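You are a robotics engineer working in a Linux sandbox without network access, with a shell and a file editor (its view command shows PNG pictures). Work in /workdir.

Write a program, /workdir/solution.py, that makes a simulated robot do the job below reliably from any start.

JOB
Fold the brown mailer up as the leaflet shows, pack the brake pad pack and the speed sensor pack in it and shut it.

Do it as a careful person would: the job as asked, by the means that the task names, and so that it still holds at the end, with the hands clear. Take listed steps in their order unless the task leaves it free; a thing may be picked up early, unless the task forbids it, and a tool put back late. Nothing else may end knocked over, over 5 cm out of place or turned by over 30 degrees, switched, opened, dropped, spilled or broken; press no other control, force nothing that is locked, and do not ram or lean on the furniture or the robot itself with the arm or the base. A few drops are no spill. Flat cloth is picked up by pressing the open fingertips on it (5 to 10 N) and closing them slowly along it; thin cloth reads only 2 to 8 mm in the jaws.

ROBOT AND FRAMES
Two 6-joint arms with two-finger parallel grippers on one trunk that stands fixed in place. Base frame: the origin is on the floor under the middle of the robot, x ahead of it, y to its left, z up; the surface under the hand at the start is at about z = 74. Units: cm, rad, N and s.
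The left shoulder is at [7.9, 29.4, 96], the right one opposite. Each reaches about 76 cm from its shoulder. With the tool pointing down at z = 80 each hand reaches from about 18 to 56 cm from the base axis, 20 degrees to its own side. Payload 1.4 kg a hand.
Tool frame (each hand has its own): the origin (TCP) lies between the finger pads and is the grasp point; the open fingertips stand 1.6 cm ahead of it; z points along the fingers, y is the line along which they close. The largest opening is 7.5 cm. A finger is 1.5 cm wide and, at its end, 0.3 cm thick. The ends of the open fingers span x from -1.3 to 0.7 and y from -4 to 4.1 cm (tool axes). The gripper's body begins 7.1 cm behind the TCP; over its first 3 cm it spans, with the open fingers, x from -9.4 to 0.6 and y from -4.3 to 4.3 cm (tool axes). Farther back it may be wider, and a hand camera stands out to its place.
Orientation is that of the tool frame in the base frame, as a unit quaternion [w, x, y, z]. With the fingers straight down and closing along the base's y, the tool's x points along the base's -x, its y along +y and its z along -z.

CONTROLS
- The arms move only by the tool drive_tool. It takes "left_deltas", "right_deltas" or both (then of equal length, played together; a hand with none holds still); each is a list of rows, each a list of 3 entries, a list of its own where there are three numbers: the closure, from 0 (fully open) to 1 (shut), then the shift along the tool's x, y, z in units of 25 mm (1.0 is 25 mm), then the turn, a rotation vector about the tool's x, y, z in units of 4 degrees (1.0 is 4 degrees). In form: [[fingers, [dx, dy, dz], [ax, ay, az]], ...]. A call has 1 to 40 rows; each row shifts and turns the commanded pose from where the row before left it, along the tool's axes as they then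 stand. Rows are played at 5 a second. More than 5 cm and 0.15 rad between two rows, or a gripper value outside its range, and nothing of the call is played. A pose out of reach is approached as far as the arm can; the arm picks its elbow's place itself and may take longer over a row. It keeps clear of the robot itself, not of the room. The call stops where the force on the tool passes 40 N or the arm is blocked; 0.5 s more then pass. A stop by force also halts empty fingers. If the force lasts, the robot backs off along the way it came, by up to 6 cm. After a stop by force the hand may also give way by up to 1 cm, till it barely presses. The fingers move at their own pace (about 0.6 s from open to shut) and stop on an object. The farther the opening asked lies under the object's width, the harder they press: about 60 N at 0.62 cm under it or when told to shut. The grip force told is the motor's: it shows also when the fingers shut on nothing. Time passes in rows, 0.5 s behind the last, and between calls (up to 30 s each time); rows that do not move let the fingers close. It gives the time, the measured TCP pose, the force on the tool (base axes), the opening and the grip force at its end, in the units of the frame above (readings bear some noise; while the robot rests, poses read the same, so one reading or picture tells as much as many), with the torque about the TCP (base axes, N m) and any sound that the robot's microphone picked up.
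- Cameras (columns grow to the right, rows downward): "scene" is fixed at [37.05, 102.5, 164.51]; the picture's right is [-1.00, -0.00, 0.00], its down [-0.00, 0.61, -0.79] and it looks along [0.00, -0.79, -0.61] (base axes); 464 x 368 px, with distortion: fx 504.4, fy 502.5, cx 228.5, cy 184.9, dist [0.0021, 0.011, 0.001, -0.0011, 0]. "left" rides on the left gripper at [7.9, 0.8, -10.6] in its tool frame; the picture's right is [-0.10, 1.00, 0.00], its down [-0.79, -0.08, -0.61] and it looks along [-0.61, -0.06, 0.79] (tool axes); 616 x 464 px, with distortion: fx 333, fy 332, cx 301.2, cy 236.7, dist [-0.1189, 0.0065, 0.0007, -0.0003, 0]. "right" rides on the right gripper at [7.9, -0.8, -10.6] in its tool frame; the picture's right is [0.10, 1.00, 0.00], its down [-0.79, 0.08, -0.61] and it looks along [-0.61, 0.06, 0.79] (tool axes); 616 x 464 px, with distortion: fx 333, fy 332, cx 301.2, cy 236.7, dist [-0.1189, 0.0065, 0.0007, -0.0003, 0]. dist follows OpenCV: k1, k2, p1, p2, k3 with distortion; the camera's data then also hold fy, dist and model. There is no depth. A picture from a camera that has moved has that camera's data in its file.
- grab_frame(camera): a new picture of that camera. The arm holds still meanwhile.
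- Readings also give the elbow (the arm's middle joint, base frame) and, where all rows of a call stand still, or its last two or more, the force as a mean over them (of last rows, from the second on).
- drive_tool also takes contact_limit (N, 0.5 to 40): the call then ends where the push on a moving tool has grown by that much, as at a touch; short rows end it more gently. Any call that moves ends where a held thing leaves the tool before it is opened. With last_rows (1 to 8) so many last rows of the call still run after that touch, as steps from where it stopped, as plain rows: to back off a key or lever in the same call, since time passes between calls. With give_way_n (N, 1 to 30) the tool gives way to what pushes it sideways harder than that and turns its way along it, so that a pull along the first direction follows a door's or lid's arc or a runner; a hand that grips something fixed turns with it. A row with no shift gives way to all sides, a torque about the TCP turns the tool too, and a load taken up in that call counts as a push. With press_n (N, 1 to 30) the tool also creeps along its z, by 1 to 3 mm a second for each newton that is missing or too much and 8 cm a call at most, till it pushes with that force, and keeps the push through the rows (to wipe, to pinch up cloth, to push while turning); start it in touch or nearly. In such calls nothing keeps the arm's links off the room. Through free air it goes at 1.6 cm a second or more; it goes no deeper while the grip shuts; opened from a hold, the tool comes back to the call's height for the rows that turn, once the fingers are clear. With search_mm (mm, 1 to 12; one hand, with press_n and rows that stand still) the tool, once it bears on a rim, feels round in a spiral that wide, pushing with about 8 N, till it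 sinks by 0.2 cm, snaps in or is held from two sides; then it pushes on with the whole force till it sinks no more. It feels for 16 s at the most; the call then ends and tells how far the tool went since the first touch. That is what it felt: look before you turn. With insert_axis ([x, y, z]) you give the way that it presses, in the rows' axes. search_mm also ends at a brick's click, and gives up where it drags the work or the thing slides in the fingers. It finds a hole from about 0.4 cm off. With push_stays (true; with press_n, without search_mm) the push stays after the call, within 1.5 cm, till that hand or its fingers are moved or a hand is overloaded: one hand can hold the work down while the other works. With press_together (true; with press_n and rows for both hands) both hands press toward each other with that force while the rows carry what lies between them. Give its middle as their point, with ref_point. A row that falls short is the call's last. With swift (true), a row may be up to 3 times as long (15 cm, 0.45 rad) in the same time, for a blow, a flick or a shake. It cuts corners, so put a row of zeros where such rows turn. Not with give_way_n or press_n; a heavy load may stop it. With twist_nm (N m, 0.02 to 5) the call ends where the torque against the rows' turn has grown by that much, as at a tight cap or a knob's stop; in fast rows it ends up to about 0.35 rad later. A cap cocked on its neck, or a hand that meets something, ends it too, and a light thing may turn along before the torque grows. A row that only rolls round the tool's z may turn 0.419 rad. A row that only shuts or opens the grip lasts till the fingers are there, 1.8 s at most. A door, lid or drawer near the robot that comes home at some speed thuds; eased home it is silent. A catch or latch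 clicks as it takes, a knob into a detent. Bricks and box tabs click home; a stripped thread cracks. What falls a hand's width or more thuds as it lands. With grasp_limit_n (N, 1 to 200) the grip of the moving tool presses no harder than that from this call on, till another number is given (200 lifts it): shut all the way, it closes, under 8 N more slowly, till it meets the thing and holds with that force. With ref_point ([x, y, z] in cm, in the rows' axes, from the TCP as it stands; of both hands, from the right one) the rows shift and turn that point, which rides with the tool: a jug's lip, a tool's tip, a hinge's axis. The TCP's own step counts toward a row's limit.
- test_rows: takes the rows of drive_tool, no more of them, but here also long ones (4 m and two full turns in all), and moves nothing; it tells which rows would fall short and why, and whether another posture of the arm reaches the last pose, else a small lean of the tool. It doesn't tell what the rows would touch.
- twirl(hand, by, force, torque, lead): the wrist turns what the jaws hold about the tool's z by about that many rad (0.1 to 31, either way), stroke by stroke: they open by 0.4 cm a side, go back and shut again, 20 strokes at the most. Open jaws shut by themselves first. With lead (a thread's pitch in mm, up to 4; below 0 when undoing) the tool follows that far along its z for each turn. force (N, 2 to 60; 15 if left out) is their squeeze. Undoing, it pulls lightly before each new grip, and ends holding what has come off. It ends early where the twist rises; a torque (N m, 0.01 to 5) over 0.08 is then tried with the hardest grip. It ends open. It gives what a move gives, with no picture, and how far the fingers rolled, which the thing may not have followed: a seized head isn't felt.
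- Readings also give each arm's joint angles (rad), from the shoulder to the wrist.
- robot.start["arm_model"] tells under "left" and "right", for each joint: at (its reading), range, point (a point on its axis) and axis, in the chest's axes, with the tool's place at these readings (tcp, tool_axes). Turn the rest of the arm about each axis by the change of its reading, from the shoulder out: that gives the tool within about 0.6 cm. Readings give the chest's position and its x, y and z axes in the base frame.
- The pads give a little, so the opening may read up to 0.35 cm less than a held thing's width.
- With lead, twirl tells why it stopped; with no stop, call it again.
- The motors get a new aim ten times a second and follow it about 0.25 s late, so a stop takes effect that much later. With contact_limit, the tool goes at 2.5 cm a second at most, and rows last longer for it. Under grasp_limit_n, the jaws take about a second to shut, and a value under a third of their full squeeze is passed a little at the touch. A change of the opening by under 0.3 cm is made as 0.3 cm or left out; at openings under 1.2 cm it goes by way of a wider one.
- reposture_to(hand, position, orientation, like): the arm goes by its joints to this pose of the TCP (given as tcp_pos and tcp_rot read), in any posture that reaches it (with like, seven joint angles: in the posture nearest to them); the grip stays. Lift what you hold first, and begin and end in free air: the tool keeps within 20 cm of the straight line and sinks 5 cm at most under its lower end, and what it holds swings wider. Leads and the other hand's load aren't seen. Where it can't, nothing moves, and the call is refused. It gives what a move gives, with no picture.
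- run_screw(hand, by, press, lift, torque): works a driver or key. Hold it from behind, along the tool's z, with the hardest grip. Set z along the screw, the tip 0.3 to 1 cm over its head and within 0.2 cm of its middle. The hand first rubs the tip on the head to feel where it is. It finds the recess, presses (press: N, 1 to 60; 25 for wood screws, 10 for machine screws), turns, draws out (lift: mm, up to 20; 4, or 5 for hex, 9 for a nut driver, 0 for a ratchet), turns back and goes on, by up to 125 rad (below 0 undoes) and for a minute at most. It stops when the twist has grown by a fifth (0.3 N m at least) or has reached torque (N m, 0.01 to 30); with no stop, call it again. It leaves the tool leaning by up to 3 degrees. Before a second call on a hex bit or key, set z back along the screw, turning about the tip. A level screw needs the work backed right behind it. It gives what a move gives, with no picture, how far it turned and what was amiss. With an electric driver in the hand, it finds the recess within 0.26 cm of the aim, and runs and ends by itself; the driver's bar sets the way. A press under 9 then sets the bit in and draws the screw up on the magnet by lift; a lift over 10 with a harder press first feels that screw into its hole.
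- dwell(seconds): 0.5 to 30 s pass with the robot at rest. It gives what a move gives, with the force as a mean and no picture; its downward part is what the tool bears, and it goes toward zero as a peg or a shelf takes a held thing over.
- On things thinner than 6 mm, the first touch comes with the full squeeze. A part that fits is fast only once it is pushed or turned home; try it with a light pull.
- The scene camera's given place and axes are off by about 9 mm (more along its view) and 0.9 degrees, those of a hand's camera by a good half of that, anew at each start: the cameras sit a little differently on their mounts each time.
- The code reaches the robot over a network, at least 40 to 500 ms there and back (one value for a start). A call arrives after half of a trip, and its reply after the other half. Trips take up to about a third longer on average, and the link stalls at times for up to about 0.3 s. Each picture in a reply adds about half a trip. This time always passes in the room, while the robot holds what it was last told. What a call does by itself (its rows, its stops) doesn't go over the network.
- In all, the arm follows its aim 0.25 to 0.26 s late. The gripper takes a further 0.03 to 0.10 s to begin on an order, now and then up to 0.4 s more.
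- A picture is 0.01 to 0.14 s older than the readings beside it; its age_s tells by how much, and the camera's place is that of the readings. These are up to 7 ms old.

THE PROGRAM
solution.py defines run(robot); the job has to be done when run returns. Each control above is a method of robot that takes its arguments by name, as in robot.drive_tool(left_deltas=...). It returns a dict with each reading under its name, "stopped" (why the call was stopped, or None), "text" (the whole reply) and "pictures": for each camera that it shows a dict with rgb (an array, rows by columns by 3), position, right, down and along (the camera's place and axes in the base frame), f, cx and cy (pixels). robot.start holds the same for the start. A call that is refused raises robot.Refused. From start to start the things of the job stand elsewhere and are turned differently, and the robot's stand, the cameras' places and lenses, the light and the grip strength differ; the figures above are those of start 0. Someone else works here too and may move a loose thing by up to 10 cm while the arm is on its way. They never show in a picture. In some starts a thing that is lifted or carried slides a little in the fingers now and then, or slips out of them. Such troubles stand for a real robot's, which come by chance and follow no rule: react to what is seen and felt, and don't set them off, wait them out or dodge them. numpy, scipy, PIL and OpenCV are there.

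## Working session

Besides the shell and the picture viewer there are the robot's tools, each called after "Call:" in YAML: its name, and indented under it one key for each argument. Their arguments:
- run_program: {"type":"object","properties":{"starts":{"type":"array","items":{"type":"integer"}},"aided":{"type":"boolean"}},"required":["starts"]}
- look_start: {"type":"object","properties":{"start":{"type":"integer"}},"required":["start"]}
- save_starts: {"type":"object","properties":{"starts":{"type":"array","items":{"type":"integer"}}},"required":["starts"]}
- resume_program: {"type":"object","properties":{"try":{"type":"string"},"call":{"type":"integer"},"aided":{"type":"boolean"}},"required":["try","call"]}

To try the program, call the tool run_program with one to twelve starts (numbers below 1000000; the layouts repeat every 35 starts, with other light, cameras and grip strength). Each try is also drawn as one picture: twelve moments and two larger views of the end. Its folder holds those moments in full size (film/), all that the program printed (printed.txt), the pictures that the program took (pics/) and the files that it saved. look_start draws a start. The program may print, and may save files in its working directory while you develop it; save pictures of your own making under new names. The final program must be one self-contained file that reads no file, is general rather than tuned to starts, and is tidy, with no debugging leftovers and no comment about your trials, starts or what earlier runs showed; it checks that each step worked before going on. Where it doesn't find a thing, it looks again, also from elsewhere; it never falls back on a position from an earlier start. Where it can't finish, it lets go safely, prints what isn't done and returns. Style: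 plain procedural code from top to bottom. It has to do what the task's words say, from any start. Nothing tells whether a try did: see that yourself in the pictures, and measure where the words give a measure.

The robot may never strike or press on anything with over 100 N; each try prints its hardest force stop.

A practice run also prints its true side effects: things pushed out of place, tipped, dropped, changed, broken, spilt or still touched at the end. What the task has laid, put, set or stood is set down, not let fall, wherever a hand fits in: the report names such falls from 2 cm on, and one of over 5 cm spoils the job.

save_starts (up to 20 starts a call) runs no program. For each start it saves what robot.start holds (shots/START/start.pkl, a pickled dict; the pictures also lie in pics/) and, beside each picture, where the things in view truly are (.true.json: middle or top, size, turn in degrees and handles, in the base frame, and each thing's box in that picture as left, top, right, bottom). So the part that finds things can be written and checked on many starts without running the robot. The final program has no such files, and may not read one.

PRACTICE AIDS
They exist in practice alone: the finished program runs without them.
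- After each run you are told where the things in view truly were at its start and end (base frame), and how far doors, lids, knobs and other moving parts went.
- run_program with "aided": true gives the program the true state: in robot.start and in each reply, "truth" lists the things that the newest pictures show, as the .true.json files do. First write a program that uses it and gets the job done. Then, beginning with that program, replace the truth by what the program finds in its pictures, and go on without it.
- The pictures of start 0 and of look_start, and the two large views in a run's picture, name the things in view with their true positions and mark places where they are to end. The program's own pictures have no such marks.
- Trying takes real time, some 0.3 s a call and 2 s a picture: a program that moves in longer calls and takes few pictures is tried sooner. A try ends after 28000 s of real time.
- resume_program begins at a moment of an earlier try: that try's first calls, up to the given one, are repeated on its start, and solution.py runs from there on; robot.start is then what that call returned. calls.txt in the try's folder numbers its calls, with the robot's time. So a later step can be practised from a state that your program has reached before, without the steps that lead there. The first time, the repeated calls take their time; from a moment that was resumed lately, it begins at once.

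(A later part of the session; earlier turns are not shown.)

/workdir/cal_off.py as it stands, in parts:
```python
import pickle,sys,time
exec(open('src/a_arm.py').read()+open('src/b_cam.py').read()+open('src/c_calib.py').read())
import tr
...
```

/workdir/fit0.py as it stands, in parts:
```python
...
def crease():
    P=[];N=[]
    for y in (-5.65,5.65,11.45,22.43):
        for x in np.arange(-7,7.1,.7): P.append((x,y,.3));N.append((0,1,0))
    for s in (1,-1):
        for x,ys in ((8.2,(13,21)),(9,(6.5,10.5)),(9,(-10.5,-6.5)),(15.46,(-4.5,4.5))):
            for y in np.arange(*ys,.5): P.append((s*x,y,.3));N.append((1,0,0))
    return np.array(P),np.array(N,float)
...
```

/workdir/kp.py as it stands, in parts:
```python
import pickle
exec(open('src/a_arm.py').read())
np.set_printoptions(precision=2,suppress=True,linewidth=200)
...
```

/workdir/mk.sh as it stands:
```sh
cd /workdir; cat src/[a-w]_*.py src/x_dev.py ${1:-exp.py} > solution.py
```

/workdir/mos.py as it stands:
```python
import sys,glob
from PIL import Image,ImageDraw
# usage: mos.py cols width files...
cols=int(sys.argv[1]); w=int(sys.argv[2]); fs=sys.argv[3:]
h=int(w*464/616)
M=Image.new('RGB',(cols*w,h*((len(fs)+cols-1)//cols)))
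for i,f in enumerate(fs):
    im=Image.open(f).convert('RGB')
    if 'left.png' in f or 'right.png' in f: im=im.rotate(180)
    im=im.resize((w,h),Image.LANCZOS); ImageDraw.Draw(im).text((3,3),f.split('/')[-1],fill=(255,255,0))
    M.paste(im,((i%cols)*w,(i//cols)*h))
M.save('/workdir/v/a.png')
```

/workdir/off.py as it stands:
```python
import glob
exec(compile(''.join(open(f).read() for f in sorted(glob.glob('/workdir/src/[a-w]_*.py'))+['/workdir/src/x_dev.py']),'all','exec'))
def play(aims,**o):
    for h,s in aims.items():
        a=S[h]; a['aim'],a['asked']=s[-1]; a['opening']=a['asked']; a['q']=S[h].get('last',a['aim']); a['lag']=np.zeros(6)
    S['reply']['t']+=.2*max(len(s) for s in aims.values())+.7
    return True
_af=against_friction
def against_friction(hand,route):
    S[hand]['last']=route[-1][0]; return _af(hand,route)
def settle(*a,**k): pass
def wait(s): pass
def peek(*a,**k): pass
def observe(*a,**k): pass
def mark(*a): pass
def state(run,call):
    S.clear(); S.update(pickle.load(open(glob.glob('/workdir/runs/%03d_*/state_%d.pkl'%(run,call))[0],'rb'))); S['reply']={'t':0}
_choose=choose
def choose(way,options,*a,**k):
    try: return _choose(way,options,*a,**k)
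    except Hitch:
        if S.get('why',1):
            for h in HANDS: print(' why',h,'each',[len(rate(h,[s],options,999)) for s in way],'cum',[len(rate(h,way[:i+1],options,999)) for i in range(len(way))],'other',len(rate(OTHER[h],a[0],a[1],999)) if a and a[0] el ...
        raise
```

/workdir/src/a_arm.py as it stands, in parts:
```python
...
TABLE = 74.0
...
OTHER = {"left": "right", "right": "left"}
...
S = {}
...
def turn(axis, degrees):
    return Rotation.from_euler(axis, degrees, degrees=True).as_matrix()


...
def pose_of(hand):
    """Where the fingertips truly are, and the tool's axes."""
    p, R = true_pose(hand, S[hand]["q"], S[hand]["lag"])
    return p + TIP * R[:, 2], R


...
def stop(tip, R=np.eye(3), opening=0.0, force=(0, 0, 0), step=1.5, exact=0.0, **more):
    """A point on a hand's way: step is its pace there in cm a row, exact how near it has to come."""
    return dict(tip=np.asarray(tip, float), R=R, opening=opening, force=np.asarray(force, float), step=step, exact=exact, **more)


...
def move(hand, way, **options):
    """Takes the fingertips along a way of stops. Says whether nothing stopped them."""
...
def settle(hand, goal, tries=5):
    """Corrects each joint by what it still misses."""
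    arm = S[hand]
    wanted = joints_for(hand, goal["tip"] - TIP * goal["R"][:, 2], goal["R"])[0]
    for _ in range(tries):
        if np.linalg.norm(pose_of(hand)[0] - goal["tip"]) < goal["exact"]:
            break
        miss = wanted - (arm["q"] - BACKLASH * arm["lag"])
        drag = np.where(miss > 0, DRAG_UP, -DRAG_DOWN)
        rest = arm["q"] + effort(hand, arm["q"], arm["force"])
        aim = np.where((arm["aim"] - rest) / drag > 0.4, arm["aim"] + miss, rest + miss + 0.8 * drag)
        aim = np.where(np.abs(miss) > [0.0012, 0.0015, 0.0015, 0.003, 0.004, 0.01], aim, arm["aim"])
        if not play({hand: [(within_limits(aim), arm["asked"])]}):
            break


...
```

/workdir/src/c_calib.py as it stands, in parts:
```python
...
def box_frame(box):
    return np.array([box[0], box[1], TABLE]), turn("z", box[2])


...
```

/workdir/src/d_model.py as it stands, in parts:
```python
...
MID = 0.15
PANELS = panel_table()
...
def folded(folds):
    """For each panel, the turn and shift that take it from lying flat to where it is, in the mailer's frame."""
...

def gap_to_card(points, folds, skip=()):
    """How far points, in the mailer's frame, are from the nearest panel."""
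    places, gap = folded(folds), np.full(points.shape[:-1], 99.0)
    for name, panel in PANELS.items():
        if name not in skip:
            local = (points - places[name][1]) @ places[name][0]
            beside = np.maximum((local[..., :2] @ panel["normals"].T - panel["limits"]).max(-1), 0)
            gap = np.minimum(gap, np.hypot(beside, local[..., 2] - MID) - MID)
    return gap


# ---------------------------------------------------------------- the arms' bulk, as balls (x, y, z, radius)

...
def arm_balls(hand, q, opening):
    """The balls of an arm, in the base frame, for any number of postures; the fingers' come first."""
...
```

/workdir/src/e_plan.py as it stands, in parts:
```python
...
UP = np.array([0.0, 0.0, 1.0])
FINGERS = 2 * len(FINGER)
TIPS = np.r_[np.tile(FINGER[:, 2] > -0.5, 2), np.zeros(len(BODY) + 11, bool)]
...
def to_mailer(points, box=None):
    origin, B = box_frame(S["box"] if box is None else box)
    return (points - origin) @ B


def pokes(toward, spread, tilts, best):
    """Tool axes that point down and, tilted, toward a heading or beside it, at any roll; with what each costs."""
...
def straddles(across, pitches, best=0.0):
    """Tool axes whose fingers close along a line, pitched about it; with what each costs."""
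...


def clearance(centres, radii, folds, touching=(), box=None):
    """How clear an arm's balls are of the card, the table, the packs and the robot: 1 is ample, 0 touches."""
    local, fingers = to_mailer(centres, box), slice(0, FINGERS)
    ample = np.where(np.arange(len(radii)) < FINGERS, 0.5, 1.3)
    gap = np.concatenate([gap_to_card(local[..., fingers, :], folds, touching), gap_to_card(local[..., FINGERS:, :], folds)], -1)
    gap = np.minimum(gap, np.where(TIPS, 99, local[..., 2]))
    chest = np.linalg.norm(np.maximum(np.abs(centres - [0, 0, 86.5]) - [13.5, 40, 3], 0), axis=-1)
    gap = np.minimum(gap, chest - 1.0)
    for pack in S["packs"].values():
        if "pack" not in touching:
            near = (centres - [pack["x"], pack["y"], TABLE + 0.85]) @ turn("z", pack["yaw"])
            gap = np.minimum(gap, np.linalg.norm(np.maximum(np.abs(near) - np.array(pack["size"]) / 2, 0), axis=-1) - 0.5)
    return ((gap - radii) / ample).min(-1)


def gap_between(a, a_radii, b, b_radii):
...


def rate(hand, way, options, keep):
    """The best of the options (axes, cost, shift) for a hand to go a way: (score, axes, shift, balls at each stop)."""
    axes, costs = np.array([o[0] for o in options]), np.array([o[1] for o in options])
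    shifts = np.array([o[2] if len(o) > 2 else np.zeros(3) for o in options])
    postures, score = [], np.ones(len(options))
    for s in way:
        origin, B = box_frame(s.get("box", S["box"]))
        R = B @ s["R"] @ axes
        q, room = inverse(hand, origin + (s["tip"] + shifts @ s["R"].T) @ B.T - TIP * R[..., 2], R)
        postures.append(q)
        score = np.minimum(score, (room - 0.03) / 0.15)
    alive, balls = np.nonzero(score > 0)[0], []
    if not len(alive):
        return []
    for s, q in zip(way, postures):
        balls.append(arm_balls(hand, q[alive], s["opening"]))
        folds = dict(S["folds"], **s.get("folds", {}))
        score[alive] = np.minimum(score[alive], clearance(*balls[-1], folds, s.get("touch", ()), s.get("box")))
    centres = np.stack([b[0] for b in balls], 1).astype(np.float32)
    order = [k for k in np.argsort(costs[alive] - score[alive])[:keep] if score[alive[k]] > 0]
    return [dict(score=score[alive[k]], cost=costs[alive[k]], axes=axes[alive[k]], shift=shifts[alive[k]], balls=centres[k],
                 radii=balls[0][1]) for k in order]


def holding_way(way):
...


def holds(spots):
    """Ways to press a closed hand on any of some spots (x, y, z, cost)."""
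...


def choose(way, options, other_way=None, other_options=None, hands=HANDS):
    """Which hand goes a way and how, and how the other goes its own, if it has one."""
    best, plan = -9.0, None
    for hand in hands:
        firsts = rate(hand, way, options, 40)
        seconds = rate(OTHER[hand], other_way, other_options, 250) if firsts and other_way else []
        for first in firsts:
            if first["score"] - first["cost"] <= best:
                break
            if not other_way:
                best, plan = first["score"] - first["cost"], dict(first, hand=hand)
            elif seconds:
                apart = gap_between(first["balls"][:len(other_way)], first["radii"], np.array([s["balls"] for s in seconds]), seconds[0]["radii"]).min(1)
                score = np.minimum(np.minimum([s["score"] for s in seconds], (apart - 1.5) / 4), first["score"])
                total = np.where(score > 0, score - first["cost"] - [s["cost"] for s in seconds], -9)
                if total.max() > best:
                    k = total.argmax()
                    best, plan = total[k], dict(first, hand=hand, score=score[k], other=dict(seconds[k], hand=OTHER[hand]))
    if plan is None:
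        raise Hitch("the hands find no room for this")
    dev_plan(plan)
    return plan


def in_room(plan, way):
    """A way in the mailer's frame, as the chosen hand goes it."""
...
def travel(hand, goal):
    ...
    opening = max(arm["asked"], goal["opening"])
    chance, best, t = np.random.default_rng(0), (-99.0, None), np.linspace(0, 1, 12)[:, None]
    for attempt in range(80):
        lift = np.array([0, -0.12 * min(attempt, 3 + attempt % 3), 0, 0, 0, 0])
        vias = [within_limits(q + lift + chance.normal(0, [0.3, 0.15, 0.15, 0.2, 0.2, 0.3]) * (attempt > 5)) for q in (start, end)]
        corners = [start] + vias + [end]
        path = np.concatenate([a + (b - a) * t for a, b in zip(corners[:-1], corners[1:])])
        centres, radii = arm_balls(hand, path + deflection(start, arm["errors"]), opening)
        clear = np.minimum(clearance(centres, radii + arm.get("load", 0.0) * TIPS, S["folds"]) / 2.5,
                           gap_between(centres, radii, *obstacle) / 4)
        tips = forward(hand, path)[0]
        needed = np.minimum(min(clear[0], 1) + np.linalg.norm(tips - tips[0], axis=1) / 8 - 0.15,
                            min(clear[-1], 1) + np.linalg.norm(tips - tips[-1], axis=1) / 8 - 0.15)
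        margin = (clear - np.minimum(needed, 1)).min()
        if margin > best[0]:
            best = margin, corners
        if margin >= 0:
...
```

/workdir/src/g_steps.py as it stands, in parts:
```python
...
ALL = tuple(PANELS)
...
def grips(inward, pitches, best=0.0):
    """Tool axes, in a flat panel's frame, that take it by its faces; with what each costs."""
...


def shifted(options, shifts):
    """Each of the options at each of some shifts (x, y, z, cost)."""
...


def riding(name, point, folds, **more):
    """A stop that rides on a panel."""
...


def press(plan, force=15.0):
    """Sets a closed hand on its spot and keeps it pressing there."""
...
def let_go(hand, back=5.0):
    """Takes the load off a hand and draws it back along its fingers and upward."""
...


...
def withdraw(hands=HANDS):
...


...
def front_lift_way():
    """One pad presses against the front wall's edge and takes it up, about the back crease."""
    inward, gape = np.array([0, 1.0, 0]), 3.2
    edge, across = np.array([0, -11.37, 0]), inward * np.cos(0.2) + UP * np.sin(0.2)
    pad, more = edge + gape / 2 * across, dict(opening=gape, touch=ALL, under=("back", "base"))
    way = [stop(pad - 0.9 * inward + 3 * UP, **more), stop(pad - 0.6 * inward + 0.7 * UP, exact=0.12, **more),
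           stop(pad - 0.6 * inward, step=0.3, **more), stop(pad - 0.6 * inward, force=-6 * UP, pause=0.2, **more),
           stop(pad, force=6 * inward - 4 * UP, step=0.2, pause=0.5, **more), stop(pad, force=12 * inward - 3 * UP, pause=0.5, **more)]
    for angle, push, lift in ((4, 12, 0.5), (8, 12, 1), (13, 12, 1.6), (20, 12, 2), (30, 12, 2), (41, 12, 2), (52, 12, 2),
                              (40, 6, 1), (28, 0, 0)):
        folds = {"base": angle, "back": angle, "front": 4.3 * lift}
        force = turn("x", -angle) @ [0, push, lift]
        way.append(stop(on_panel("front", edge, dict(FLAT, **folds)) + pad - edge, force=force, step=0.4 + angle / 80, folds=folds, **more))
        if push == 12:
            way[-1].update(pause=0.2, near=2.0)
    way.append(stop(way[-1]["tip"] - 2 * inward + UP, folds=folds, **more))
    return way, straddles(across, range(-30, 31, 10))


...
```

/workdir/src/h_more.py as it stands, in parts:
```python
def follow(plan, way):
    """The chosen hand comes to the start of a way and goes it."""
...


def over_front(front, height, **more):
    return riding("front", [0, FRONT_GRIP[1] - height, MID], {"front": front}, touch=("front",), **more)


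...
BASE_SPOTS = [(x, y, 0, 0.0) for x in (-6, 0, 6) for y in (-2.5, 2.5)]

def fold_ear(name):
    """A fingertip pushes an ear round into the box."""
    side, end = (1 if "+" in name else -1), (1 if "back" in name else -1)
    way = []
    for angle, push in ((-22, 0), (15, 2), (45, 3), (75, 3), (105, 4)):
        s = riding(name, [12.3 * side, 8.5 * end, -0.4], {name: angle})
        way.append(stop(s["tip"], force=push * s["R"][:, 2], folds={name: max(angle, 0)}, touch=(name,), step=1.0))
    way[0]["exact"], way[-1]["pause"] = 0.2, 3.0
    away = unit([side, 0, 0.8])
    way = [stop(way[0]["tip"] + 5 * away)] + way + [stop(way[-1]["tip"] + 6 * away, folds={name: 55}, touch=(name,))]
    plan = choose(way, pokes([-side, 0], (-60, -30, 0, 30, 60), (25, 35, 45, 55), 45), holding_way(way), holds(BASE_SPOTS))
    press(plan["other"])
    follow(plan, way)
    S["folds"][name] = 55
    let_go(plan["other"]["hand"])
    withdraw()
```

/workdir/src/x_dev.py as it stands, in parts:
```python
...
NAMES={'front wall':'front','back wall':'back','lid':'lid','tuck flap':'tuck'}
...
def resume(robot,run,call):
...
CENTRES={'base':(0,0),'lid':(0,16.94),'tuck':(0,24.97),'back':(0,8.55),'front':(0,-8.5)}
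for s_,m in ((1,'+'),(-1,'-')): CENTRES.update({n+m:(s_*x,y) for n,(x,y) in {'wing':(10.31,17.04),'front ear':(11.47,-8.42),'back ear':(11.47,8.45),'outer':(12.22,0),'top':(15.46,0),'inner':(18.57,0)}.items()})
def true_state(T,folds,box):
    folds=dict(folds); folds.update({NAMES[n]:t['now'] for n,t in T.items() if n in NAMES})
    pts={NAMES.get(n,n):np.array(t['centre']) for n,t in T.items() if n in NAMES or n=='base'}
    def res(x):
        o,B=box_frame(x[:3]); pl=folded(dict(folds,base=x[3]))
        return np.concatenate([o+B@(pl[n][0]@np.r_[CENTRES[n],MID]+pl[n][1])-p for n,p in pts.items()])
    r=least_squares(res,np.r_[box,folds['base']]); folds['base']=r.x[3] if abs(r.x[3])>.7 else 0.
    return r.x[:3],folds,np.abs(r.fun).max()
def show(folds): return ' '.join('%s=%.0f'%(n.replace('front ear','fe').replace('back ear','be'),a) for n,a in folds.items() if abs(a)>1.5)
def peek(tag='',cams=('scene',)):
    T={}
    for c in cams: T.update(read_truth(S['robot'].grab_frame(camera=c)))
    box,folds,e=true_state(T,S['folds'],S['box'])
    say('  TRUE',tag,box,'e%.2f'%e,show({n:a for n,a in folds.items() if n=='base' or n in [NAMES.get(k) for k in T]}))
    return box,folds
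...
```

View /workdir/runs/032_start0/film.png

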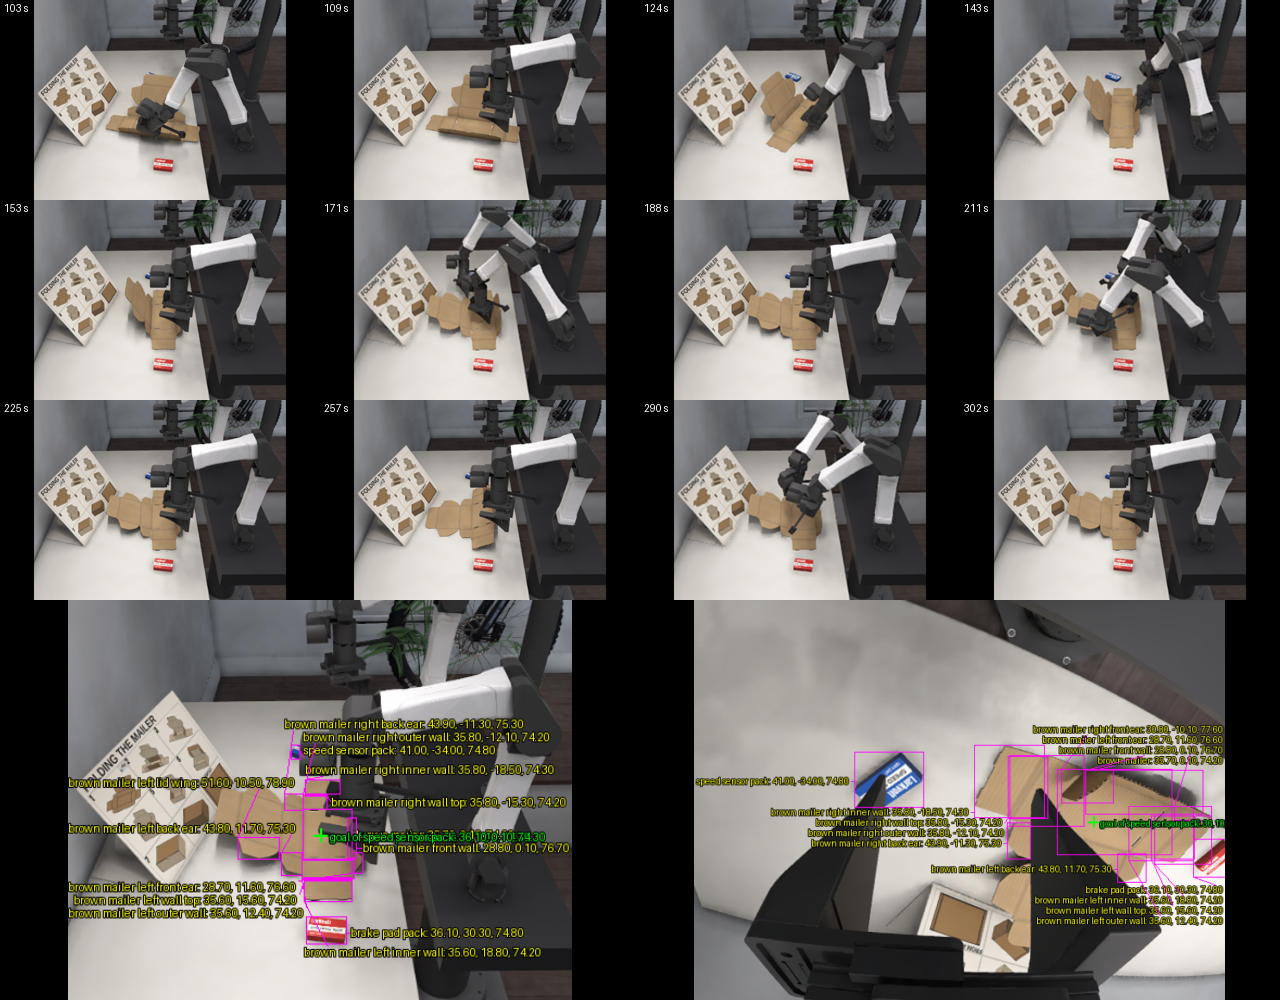

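```bash
cd /workdir; cat > t.py <<'E'
import off
from off import *
state(32,83); print(show(S['folds']),S['box'])
P=off.play
def play(aims,**o):
    for h,s in aims.items():
        q=np.array([S[h]['aim']]+[a for a,_ in s]); q=np.concatenate([np.linspace(a,b,4) for a,b in zip(q[:-1],q[1:])])
        c,r=arm_balls(h,q,s[-1][1]); g=gap_to_card(to_mailer(c),S['folds'],('base',))-r
        i,j=np.unravel_index(g.argmin(),g.shape); print(h,len(s),'gap %.1f'%g.min(),'row',i//4,'ball',j,to_mailer(c[i,j]))
    return P(aims,**o)
off.play=play
fold_ear('back ear+')
E
python3 t.py; python3 mos.py 2 700 runs/032_start0/film/04_153s.png runs/032_start0/film/05_171s.png
```

```text
front=65 back=60 [ 35.71  -0.05 269.53]
t0 plan right 1.00 tilt35 az180 x[-0.7 -0.5  0.5] | other [-6.  -2.5  0. ] tilt0 az0 x[-0.5 -0.9  0. ]
left 10 gap 3.3 row 8 ball 29 [-4.01 -3.37  3.93]
left 2 gap 1.4 row 1 ball 29 [-5.51 -3.98  0.41]
left 9 gap 0.5 row 8 ball 42 [-6.04 -4.38  0.11]
right 12 gap 2.4 row 10 ball 29 [16.14  8.75  5.24]
right 6 gap -0.6 row 5 ball 38 [14.09  7.13  2.8 ]
right 24 gap -0.5 row 0 ball 38 [13.89  7.12  2.62]
right 4 gap 1.7 row 0 ball 27 [15.54  8.68  9.06]
left 9 gap 0.5 row 0 ball 42 [-6.04 -4.38  0.11]
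left 10 gap 3.5 row 0 ball 29 [-1.83 -4.86  7.44]
right 13 gap 2.8 row 0 ball 8 [14.44  8.78 11.63]
```

View /workdir/v/a.png

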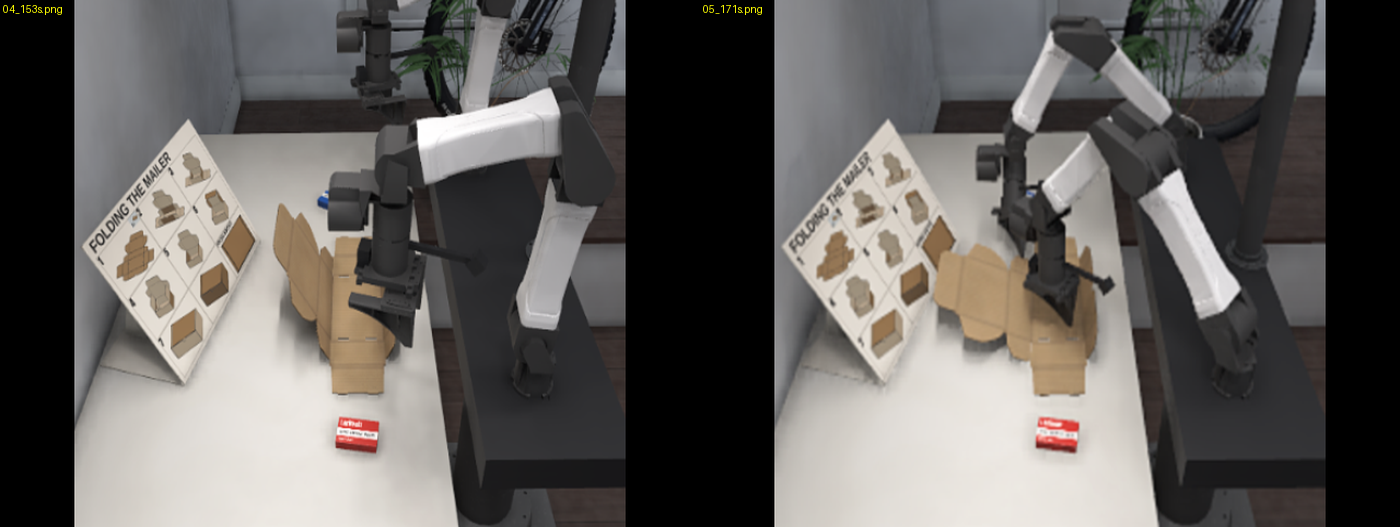

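```bash
cd /workdir; python3 - <<'E'
s=open('src/x_dev.py').read()
a=s.index('def true_state'); b=s.index('def show')
s=s[:a]+'''def true_state(T,folds,box):
    folds=dict(folds); known={NAMES[n]:t['now'] for n,t in T.items() if n in NAMES}; folds.update(known)
    pts={NAMES.get(n,n):np.array(t['centre']) for n,t in T.items() if n in NAMES or n=='base'}
    free=[n for n in folds if n not in known]; x0=np.array([folds[n] for n in free])
    def res(x):
        o,B=box_frame(x[:3]); pl=folded(dict(folds,**dict(zip(free,x[3:]))))
        return np.concatenate([o+B@(pl[n][0]@np.r_[CENTRES[n],MID]+pl[n][1])-p for n,p in pts.items()]+[(x[3:]-x0)*.002])
    r=least_squares(res,np.r_[box,x0]); folds.update(zip(free,r.x[3:]))
    if abs(folds['base'])<.8: folds['base']=0.
    return r.x[:3],folds,np.abs(r.fun).max()
'''+s[b:]
s=s.replace("""show({n:a for n,a in folds.items() if n=='base' or n in [NAMES.get(k) for k in T]}))""","""show({n+'?'*(n!='base' and n not in [NAMES.get(k) for k in T]):a for n,a in folds.items()}))""")
open('src/x_dev.py','w').write(s)
s=open('src/a_arm.py').read()
s=s.replace('''        if np.linalg.norm(pose_of(hand)[0] - goal["tip"]) < goal["exact"]:
            break''','''        if not goal["exact"] < np.linalg.norm(pose_of(hand)[0] - goal["tip"]) < 1.2:
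            break''').replace("tries=5","tries=4")
open('src/a_arm.py','w').write(s)
s=open('src/h_more.py').read()
a=s.index('def fold_ear')
s=s[:a]+'''def fold_ear(name):
    """A fingertip pushes an ear round into the box."""
    side, end = (1 if "+" in name else -1), (1 if "back" in name else -1)
    spot, away, now = np.array([12.3 * side, 8.7 * end, -0.4]), np.array([side, 0, 0.5]), S["folds"][name]
    behind = riding(name, spot - 1.3 * UP, {})["tip"]
    way = [stop(behind + 5 * away), stop(behind + 2.5 * away), stop(behind, exact=0.25)]
    for angle in np.linspace(now + 10, 108, 5):
        s = riding(name, spot, {name: angle})
        way.append(stop(s["tip"], force=3 * s["R"][:, 2], folds={name: angle}, touch=(name,), step=1.0))
    way[-1]["pause"] = 3.0
    way.append(stop(riding(name, spot, {name: 60})["tip"], folds={name: 60}, touch=(name,)))
    way.append(stop(way[-1]["tip"] + 5 * away, folds={name: 58}, touch=(name,)))
    plan = choose(way, pokes([-side, 0], range(-75, 76, 25), (25, 35, 45, 55), 45), holding_way(way), holds(BASE_SPOTS))
    press(plan["other"])
    follow(plan, way)
    S["folds"][name] = 58
    let_go(plan["other"]["hand"])
    withdraw()
'''
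open('src/h_more.py','w').write(s)
E
cat > t.py <<'E'
from off import *
state(32,83)
for n in ('back ear+','back ear-','front ear+','front ear-'):
    try: fold_ear(n)
    except Hitch as e: print(e)
E
python3 t.py
cat > exp.py <<'E'
def run(robot):
    resume(robot,32,83)
    for n in ('back ear+','back ear-','front ear+','front ear-'):
        fold_ear(n); observe(n); mark(n)
E
sh mk.sh
```

```text
t0 plan right 0.41 tilt45 az180 x[-0.4 -0.9  0.4] | other [-6.  -2.5  0. ] tilt0 az0 x[-1.  0.  0.]
t26 plan left 0.44 tilt45 az0 x[ 0.4 -0.9  0.4] | other [6.  2.5 0. ] tilt0 az0 x[1. 0. 0.]
t52 plan right 1.00 tilt35 az155 x[ 0.9  0.2 -0.5] | other [-6.  -2.5  0. ] tilt0 az0 x[-0.5 -0.9  0. ]
t78 plan left 1.00 tilt35 az25 x[-0.9  0.2 -0.5] | other [ 6.  -2.5  0. ] tilt0 az0 x[ 0.5 -0.9  0. ]
```

Call:
resume_program:
  try: "032_start0"
  call: 83
  aided: true

```text
start 0: the program ran to its end; ended at 294 s after 63 calls; force stops 0; side effects: none; picture: runs/033_start0/film.png
truly, at the start (base frame, cm): brown mailer middle [40.3, 8.5, 74.1], turned 168.0 degrees; brake pad pack middle [36.1, 30.3, 74.8], turned 172.0 degrees; brown mailer inside top [40.3, 8.1, 74.3], turned 168.0 degrees; speed sensor pack middle [41.0, -34.0, 74.8], turned -33.0 degrees; brown mailer lid middle [36.9, -8.1, 74.1], turned to -0.0 degrees (shut 90.0, open 0.0); brown mailer right lid wing middle [26.8, -6.1, 74.1], turned to 0.0 degrees (shut 90.0, open 0.0); brown mailer tuck flap middle [35.3, -16.0, 74.1], turned to -0.0 degrees (shut 90.0, open 0.0); brown mailer back wall middle [38.6, 0.1, 74.1], turned to -0.0 degrees (shut 90.0, open 0.0); brown mailer right front ear middle [30.8, 19.0, 74.1], turned to -0.0 degrees (shut 90.0, open 0.0);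 brown mailer right back ear middle [27.4, 2.5, 74.1], turned to 0.0 degrees (shut 90.0, open 0.0); brown mailer front wall middle [42.1, 16.8, 74.1], turned to 0.0 degrees (shut 90.0, open 0.0); brown mailer left lid wing middle [47.0, -10.3, 74.1], turned to 0.0 degrees (shut 90.0, open 0.0); brown mailer right outer wall middle [28.3, 10.9, 74.1], turned to -0.0 degrees (shut 90.0, open 0.0); brown mailer right wall top middle [25.2, 11.6, 74.1], turned to -0.0 degrees (shut 90.0, open 0.0); brown mailer right inner wall middle [22.1, 12.2, 74.1], turned to 0.0 degrees (shut 90.0, open 0.0); brown mailer left back ear middle [49.9, -2.1, 74.1], turned to 0.0 degrees (shut 90.0, open 0.0)
truly, at the end (base frame, cm): brown mailer middle [36.1, 0.0, 74.1], turned -91.0 degrees; brake pad pack middle [36.1, 30.3, 74.8], turned 172.0 degrees; brown mailer inside top [36.5, 0.0, 74.3], turned -91.0 degrees; speed sensor pack middle [41.0, -34.0, 74.8], turned -33.0 degrees; brown mailer left inner wall middle [36.3, 18.7, 74.2], turned to -0.0 degrees (shut 90.0, open 0.0); brown mailer right inner wall middle [35.9, -18.7, 74.3], turned to 0.8 degrees (shut 90.0, open 0.0); brown mailer left front ear middle [29.6, 11.6, 76.7], turned to 0.1 degrees (shut 90.0, open 0.0); brown mailer right front ear middle [29.3, -11.4, 76.7], turned to 0.2 degrees (shut 90.0, open 0.0); brown mailer left wall top middle [36.3, 15.5, 74.2], turned to -0.0 degrees (shut 90.0, open 0.0); brown mailer right wall top middle [35.9, -15.5, 74.2], turned to 0.9 degrees (shut 90.0, open 0.0); brown mailer left outer wall middle [36.3, 12.2, 74.2], turned to 0.1 degrees (shut 90.0, open 0.0); brown mailer right outer wall middle [36.0, -12.3, 74.2], turned to 0.1 degrees (shut 90.0, open 0.0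); brown mailer left lid wing middle [47.7, 10.2, 84.0], turned to 0.7 degrees (shut 90.0, open 0.0); brown mailer left back ear middle [41.4, 10.0, 77.7], turned to 63.4 degrees (shut 90.0, open 0.0); brown mailer right back ear middle [41.3, -10.5, 77.6], turned to 55.6 degrees (shut 90.0, open 0.0); brown mailer right lid wing middle [47.4, -10.5, 84.0], turned to 0.4 degrees (shut 90.0, open 0.0)
truly, parts that move: brown mailer lid turns from 90 (shut) to 0 (open) degrees: -0 at the start, -0 to 0.1 on the way, -0 at the end; brown mailer right lid wing turns from 90 (shut) to 0 (open) degrees: 0 at the start, 0 to 0.4 on the way, 0.4 at the end; brown mailer tuck flap turns from 90 (shut) to 0 (open) degrees: -0 at the start, -0 to -0 on the way, -0 at the end; brown mailer back wall turns from 90 (shut) to 0 (open) degrees: -0 at the start, -0 to 63.9 on the way, 59.4 at the end; brown mailer right front ear turns from 90 (shut) to 0 (open) degrees: -0 at the start, -0 to 2.8 on the way, 0.2 at the end; brown mailer right back ear turns from 90 (shut) to 0 (open) degrees: 0 at the start, 0 to 101.5 on the way, 55.6 at the end; brown mailer front wall turns from 90 (shut) to 0 (open) degrees: 0 at the start, 0 to 92.7 on the way, 68.1 at the end; brown mailer left lid wing turns from 90 (shut) to 0 (open) degrees: 0 at the start, 0 to 0.8 on the way, 0.7 at the end
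t154 plan right 0.41 tilt45 az180 x[-0.4 -0.9  0.4] | other [-6.  -2.5  0. ] tilt0 az0 x[-1.  0.  0.]
t192   TRUE back ear+ [ 35.8    0.04 270.04] e0.09 front?=65 back?=65 lid?=-2 be+=56
t192 MARK back ear+ call 102
t192 plan left 0.45 tilt45 az0 x[ 0.4 -0.9  0.4] | other [6.  2.5 0. ] tilt0 az0 x[1. 0. 0.]
t224   TRUE back ear- [ 35.8    0.04 270.15] e0.09 front?=65 back?=60 be+=56 be-=64
t224 MARK back ear- call 115
t224 plan right 1.00 tilt35 az155 x[ 0.9  0.2 -0.5] | other [-6.  -2.5  0. ] tilt0 az0 x[-0.5 -0.9  0. ]
t258   TRUE front ear+ [ 35.89   0.05 270.77] e0.08 front?=69 back?=60 be+=56 be-=64
t258 MARK front ear+ call 129
t258 plan left 1.00 tilt35 az25 x[-0.9  0.2 -0.5] | other [ 6.  -2.5  0. ] tilt0 az0 x[ 0.5 -0.9  0. ]
t294   TRUE front ear- [ 36.12  -0.01 269.28] e0.14 front?=68 back?=60 be+=56 be-=63
t294 MARK front ear- call 146
```

```bash
cd /workdir; python3 - <<'E'
import re
s=open('src/e_plan.py').read()
a=s.index('def clearance'); b=s.index('    gap = np.minimum(gap, np.where(TIPS')
s=s[:a]+'''def clearance(centres, radii, at):
    """How clear an arm's balls are, at a stop, of the card, the table, the packs and the robot: 1 is ample, 0 touches.

    The fingertips may touch the panels that the stop names under touch, the whole fingers those under grip.
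    """
    local, folds = to_mailer(centres, at.get("box")), dict(S["folds"], **at.get("folds", {}))
    finger = np.arange(len(radii)) < FINGERS
    ample, gap = np.where(finger, 0.5, 1.3), np.full(local.shape[:-1], 99.0)
    for name, near in gaps_to_card(local, folds):
        if name in at.get("grip", ()):
            near = near + 99 * finger
        elif name in at.get("touch", ()):
            near = near + 99 * TIPS + 0.4 * finger
        gap = np.minimum(gap, near)
'''+s[b:]
s=s.replace('if "pack" not in touching:','if "pack" not in at.get("grip", ()):')
s=s.replace('''        folds = dict(S["folds"], **s.get("folds", {}))
        score[alive] = np.minimum(score[alive], clearance(*balls[-1], folds, s.get("touch", ()), s.get("box")))''','''        score[alive] = np.minimum(score[alive], clearance(*balls[-1], s))''')
s=s.replace('TIPS, S["folds"]) / 2.5','TIPS, {}) / 2.5')
open('src/e_plan.py','w').write(s)
s=open('src/d_model.py').read()
a=s.index('def gap_to_card'); b=s.index('# ---------------------------------------------------------------- the arms\' bulk')
s=s[:a]+'''def gaps_to_card(points, folds):
    """For each panel, its name and how far points, in the mailer's frame, are from it."""
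    for name, (R, t) in list(folded(folds).items())[1:]:
        local = (points - t) @ R
        beside = np.maximum((local[..., :2] @ PANELS[name]["normals"].T - PANELS[name]["limits"]).max(-1), 0)
        yield name, np.hypot(beside, local[..., 2] - MID) - MID


'''+s[b:]
open('src/d_model.py','w').write(s)
s=open('src/g_steps.py').read()
s=s.replace('touch=ALL','grip=ALL')
open('src/g_steps.py','w').write(s)
s=open('src/h_more.py').read()
s=s.replace('touch=("front",)','grip=("front",)')
open('src/h_more.py','w').write(s)
E
cat > t.py <<'E'
from off import *
state(32,83)
for n in ('back ear+','back ear-','front ear+','front ear-'):
    try: fold_ear(n)
    except Hitch as e: print(e)
E
python3 t.py
```

```text
t0 plan right 0.41 tilt45 az180 x[-0.4 -0.9  0.4] | other [-6.  -2.5  0. ] tilt0 az0 x[-1.  0.  0.]
t26 plan left 0.44 tilt45 az0 x[ 0.4 -0.9  0.4] | other [6.  2.5 0. ] tilt0 az0 x[1. 0. 0.]
t52 plan right 1.00 tilt35 az155 x[ 0.9  0.2 -0.5] | other [-6.  -2.5  0. ] tilt0 az0 x[-0.5 -0.9  0. ]
t78 plan left 1.00 tilt35 az25 x[-0.9  0.2 -0.5] | other [ 6.  -2.5  0. ] tilt0 az0 x[ 0.5 -0.9  0. ]
```

```bash
cd /workdir; python3 - <<'E'
s=open('src/c_calib.py').read()
s=s.replace('''    return np.array([box[0], box[1], TABLE]), turn("z", box[2])''','''    """The mailer's origin and axes from its x, y, heading and, where it is lifted, its height."""
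    return np.array([box[0], box[1], TABLE + sum(box[3:])]), turn("z", box[2])''')
open('src/c_calib.py','w').write(s)
s=open('src/e_plan.py').read()
s=s.replace("np.where(TIPS, 99, local[..., 2])","np.where(TIPS, 99, centres[..., 2] - TABLE)")
open('src/e_plan.py','w').write(s)
s=open('src/h_more.py').read()
a=s.index('BASE_SPOTS')
s=s[:a]+'''UPRIGHT = 88.0


def hold_stop(front=UPRIGHT, down=12.0, **more):
    return over_front(front, 0, force=down * turn("x", -front)[:, 1], **more)


def release():
    """The hand that holds the front wall lets it spring back gently and goes away."""
    hold = S.pop("hold", None)
    if hold:
        rest = hold["rest"]
        move(hold["hand"], in_room(hold, [hold_stop(rest + 2, 0), over_front(rest + 2, 0, opening=4, pause=0.2), over_front(rest, 6, opening=4)]))
        S["folds"]["front"] = rest
    withdraw()


def while_held(way, options, side):
    """Plans a way for one hand while the other holds the front wall upright, and has it take that hold."""
    hold = S.get("hold")
    way = [dict(s, folds=dict(s.get("folds", {}), front=UPRIGHT)) for s in way]
    holding = [dict(hold_stop(), folds=s["folds"]) for s in way]
    if hold:
        try:
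            return choose(way, options, holding, [(hold["axes"], 0, hold["shift"])], hands=[OTHER[hold["hand"]]])
        except Hitch:
            release()
    rest = S["folds"]["front"]
    reach = [over_front(rest, 6, opening=4), over_front(rest, 0, opening=4, exact=0.15), over_front(rest, 0, rows=4, pause=0.2)]
    choices = shifted(grips([0, 1], range(-40, 41, 10), -25 * side), [(-side * x, 0, 0, (6 - x) / 20) for x in (6, 3)])
    plan = choose(way, options, holding + reach, choices)
    S["hold"] = dict(plan["other"], rest=rest)
    follow(plan["other"], reach + [hold_stop()])
    S["folds"]["front"] = UPRIGHT
    return plan


def fold_ear(name):
    """A fingertip pushes an ear round into the box."""
    side, end = (1 if "+" in name else -1), (1 if "back" in name else -1)
    spot, away, now = np.array([12.6 * side, 8.3 * end, -0.4]), np.array([side, 0, 0.5]), S["folds"][name]
    behind = riding(name, spot - 1.3 * UP, {"front": UPRIGHT})["tip"]
    way = [stop(behind + 5 * away), stop(behind + 2.5 * away), stop(behind, exact=0.25)]
    for angle in np.linspace(now + 10, 108, 5):
        s = riding(name, spot, {name: angle, "front": UPRIGHT})
        way.append(stop(s["tip"], force=3 * s["R"][:, 2], folds={name: angle}, touch=(name,), step=1.0))
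    way[-1]["pause"] = 3.0
    way.append(stop(riding(name, spot, {name: 60, "front": UPRIGHT})["tip"], folds={name: 60}, touch=(name,)))
    way.append(stop(way[-1]["tip"] + 5 * away, folds={name: 58}, touch=(name,)))
    follow(while_held(way, pokes([-side, 0], range(-75, 76, 25), (25, 35, 45, 55), 45), side), way)
    S["folds"][name] = 58


def flap_stop(side, x, z, tilt, opening, angles, push=(0, 0), **more):
    """A stop, by its outer fingertip, of a hand that leans out over a side flap and closes across it."""
    mark = "+" if side > 0 else "-"
    R, names = turn("y", tilt * side), [name + mark for name in ("outer", "top", "inner")]
    folds = dict(zip(names, angles))
    for ear in ("front ear" + mark, "back ear" + mark):
        folds[ear] = max(S["folds"][ear], angles[0])
    return stop([x * side, 0, z] - R[:, 0] * side * opening / 2, R, opening, [push[0] * side, 0, push[1]], folds=folds, grip=names, **more)


def on_arc(angle, radius, below):
    """The place beside a straight side flap, at a distance from its crease."""
    a = np.radians(angle)
    return 9.32 + radius * np.cos(a) + below * np.sin(a), MID + radius * np.sin(a) - below * np.cos(a)


def raise_side(side):
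    """The box is lifted for a finger to get under a side flap, which it then swings up."""
    mark = "+" if side > 0 else "-"
    under = [flap_stop(side, 26, 4, 52, 0, (0, 0, 0)), flap_stop(side, 23, 1.2, 52, 0, (0, 0, 0)),
             flap_stop(side, 18.8, 1.2, 52, 0, (0, 0, 0), exact=0.3)]
    swing = [flap_stop(side, *on_arc(a, r, b), 52, 0, (a, 0, 0), push=(-f * np.sin(np.radians(a)), f * np.cos(np.radians(a))))
             for a, r, b, f in ((35, 9.2, 1.1, 2), (52, 9, 0.4, 3), (70, 8.5, 0.4, 3), (76, 4.8, 0.4, 5), (90, 4.6, 0.3, 8))]
    swing[-1]["pause"] = 4.0
    swing += [flap_stop(side, *on_arc(70, 6, 0.5), 52, 0, (70, 0, 0)), flap_stop(side, *on_arc(52, 9, 0.5), 52, 0, (50, 0, 0)),
              flap_stop(side, *on_arc(42, 14, 0.5), 52, 0, (50, 0, 0))]
    plan = while_held(under + swing, straddles([1, 0, 0], range(-40, 41, 10)), side)
    hold = S["hold"]
    follow(plan, under[:2])
    lifted = np.r_[S["box"], 4.5]
    move(hold["hand"], in_room(hold, [hold_stop(hold["rest"], 0), hold_stop(hold["rest"] + 4, 0, box=lifted)]))
    move(plan["hand"], in_room(plan, under[2:]))
    peek('under')
    move(hold["hand"], in_room(hold, [hold_stop(hold["rest"], 0, exact=0.15), hold_stop()]))
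    peek('down')
    for s in in_room(plan, swing):
        move(plan["hand"], [s]); peek(cams=(plan['hand'],))
    S["folds"]["outer" + mark] = 50


'''
open('src/h_more.py','w').write(s)
s=open('src/e_plan.py').read()
s=s.replace('''gap_between(first["balls"][:len(other_way)], first["radii"], np.array([s["balls"] for s in seconds]),''','''gap_between(first["balls"][:len(other_way)], first["radii"], np.array([s["balls"][:len(way)] for s in seconds]),''')
open('src/e_plan.py','w').write(s)
E
cat > t.py <<'E'
from off import *
state(32,83)
for n in ('back ear+','front ear+','back ear-','front ear-'):
    try: fold_ear(n)
    except Hitch as e: print(e)
for s in (-1,1):
    try: raise_side(s)
    except Hitch as e: print(e)
E
python3 t.py
```

```text
t0 plan right 0.62 tilt45 az180 x[-0.4 -0.9  0.4] | other [-6.  0.  0.] tilt90 az70 x[-0.9  0.3  0. ]
t20 plan right 0.98 tilt45 az180 x[-0.6 -0.5  0.6] | other [-6.  0.  0.] tilt90 az70 x[-0.9  0.3  0. ]
 why left each [162, 123, 20, 122, 128, 141, 134, 124, 141, 180] cum [162, 120, 18, 16, 13, 11, 7, 5, 5, 5] other 0
 why right each [1, 4, 0, 12, 15, 22, 28, 28, 22, 6] cum [1, 1, 0, 0, 0, 0, 0, 0, 0, 0] other 1
t41 plan left 0.61 tilt45 az0 x[ 0.4 -0.9  0.4] | other [6. 0. 0.] tilt90 az110 x[0.9 0.3 0. ]
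t61 plan left 0.98 tilt45 az0 x[ 0.6 -0.5  0.6] | other [6. 0. 0.] tilt90 az110 x[0.9 0.3 0. ]
t73 plan left 0.58 tilt0 az0 x[ 0. -1.  0.] | other [6. 0. 0.] tilt90 az110 x[0.9 0.3 0. ]
 why left each [0, 0, 0, 0, 0, 0, 0, 0, 0, 0, 0] cum [0, 0, 0, 0, 0, 0, 0, 0, 0, 0, 0] other 0
 why right each [7, 6, 7, 8, 8, 7, 6, 6, 6, 8, 7] cum [7, 6, 6, 6, 6, 6, 6, 6, 6, 6, 6] other 0
t109 plan right 0.95 tilt20 az90 x[ 0.  -0.9 -0.3] | other [-6.  0.  0.] tilt90 az80 x[-1.   0.2  0. ]
```

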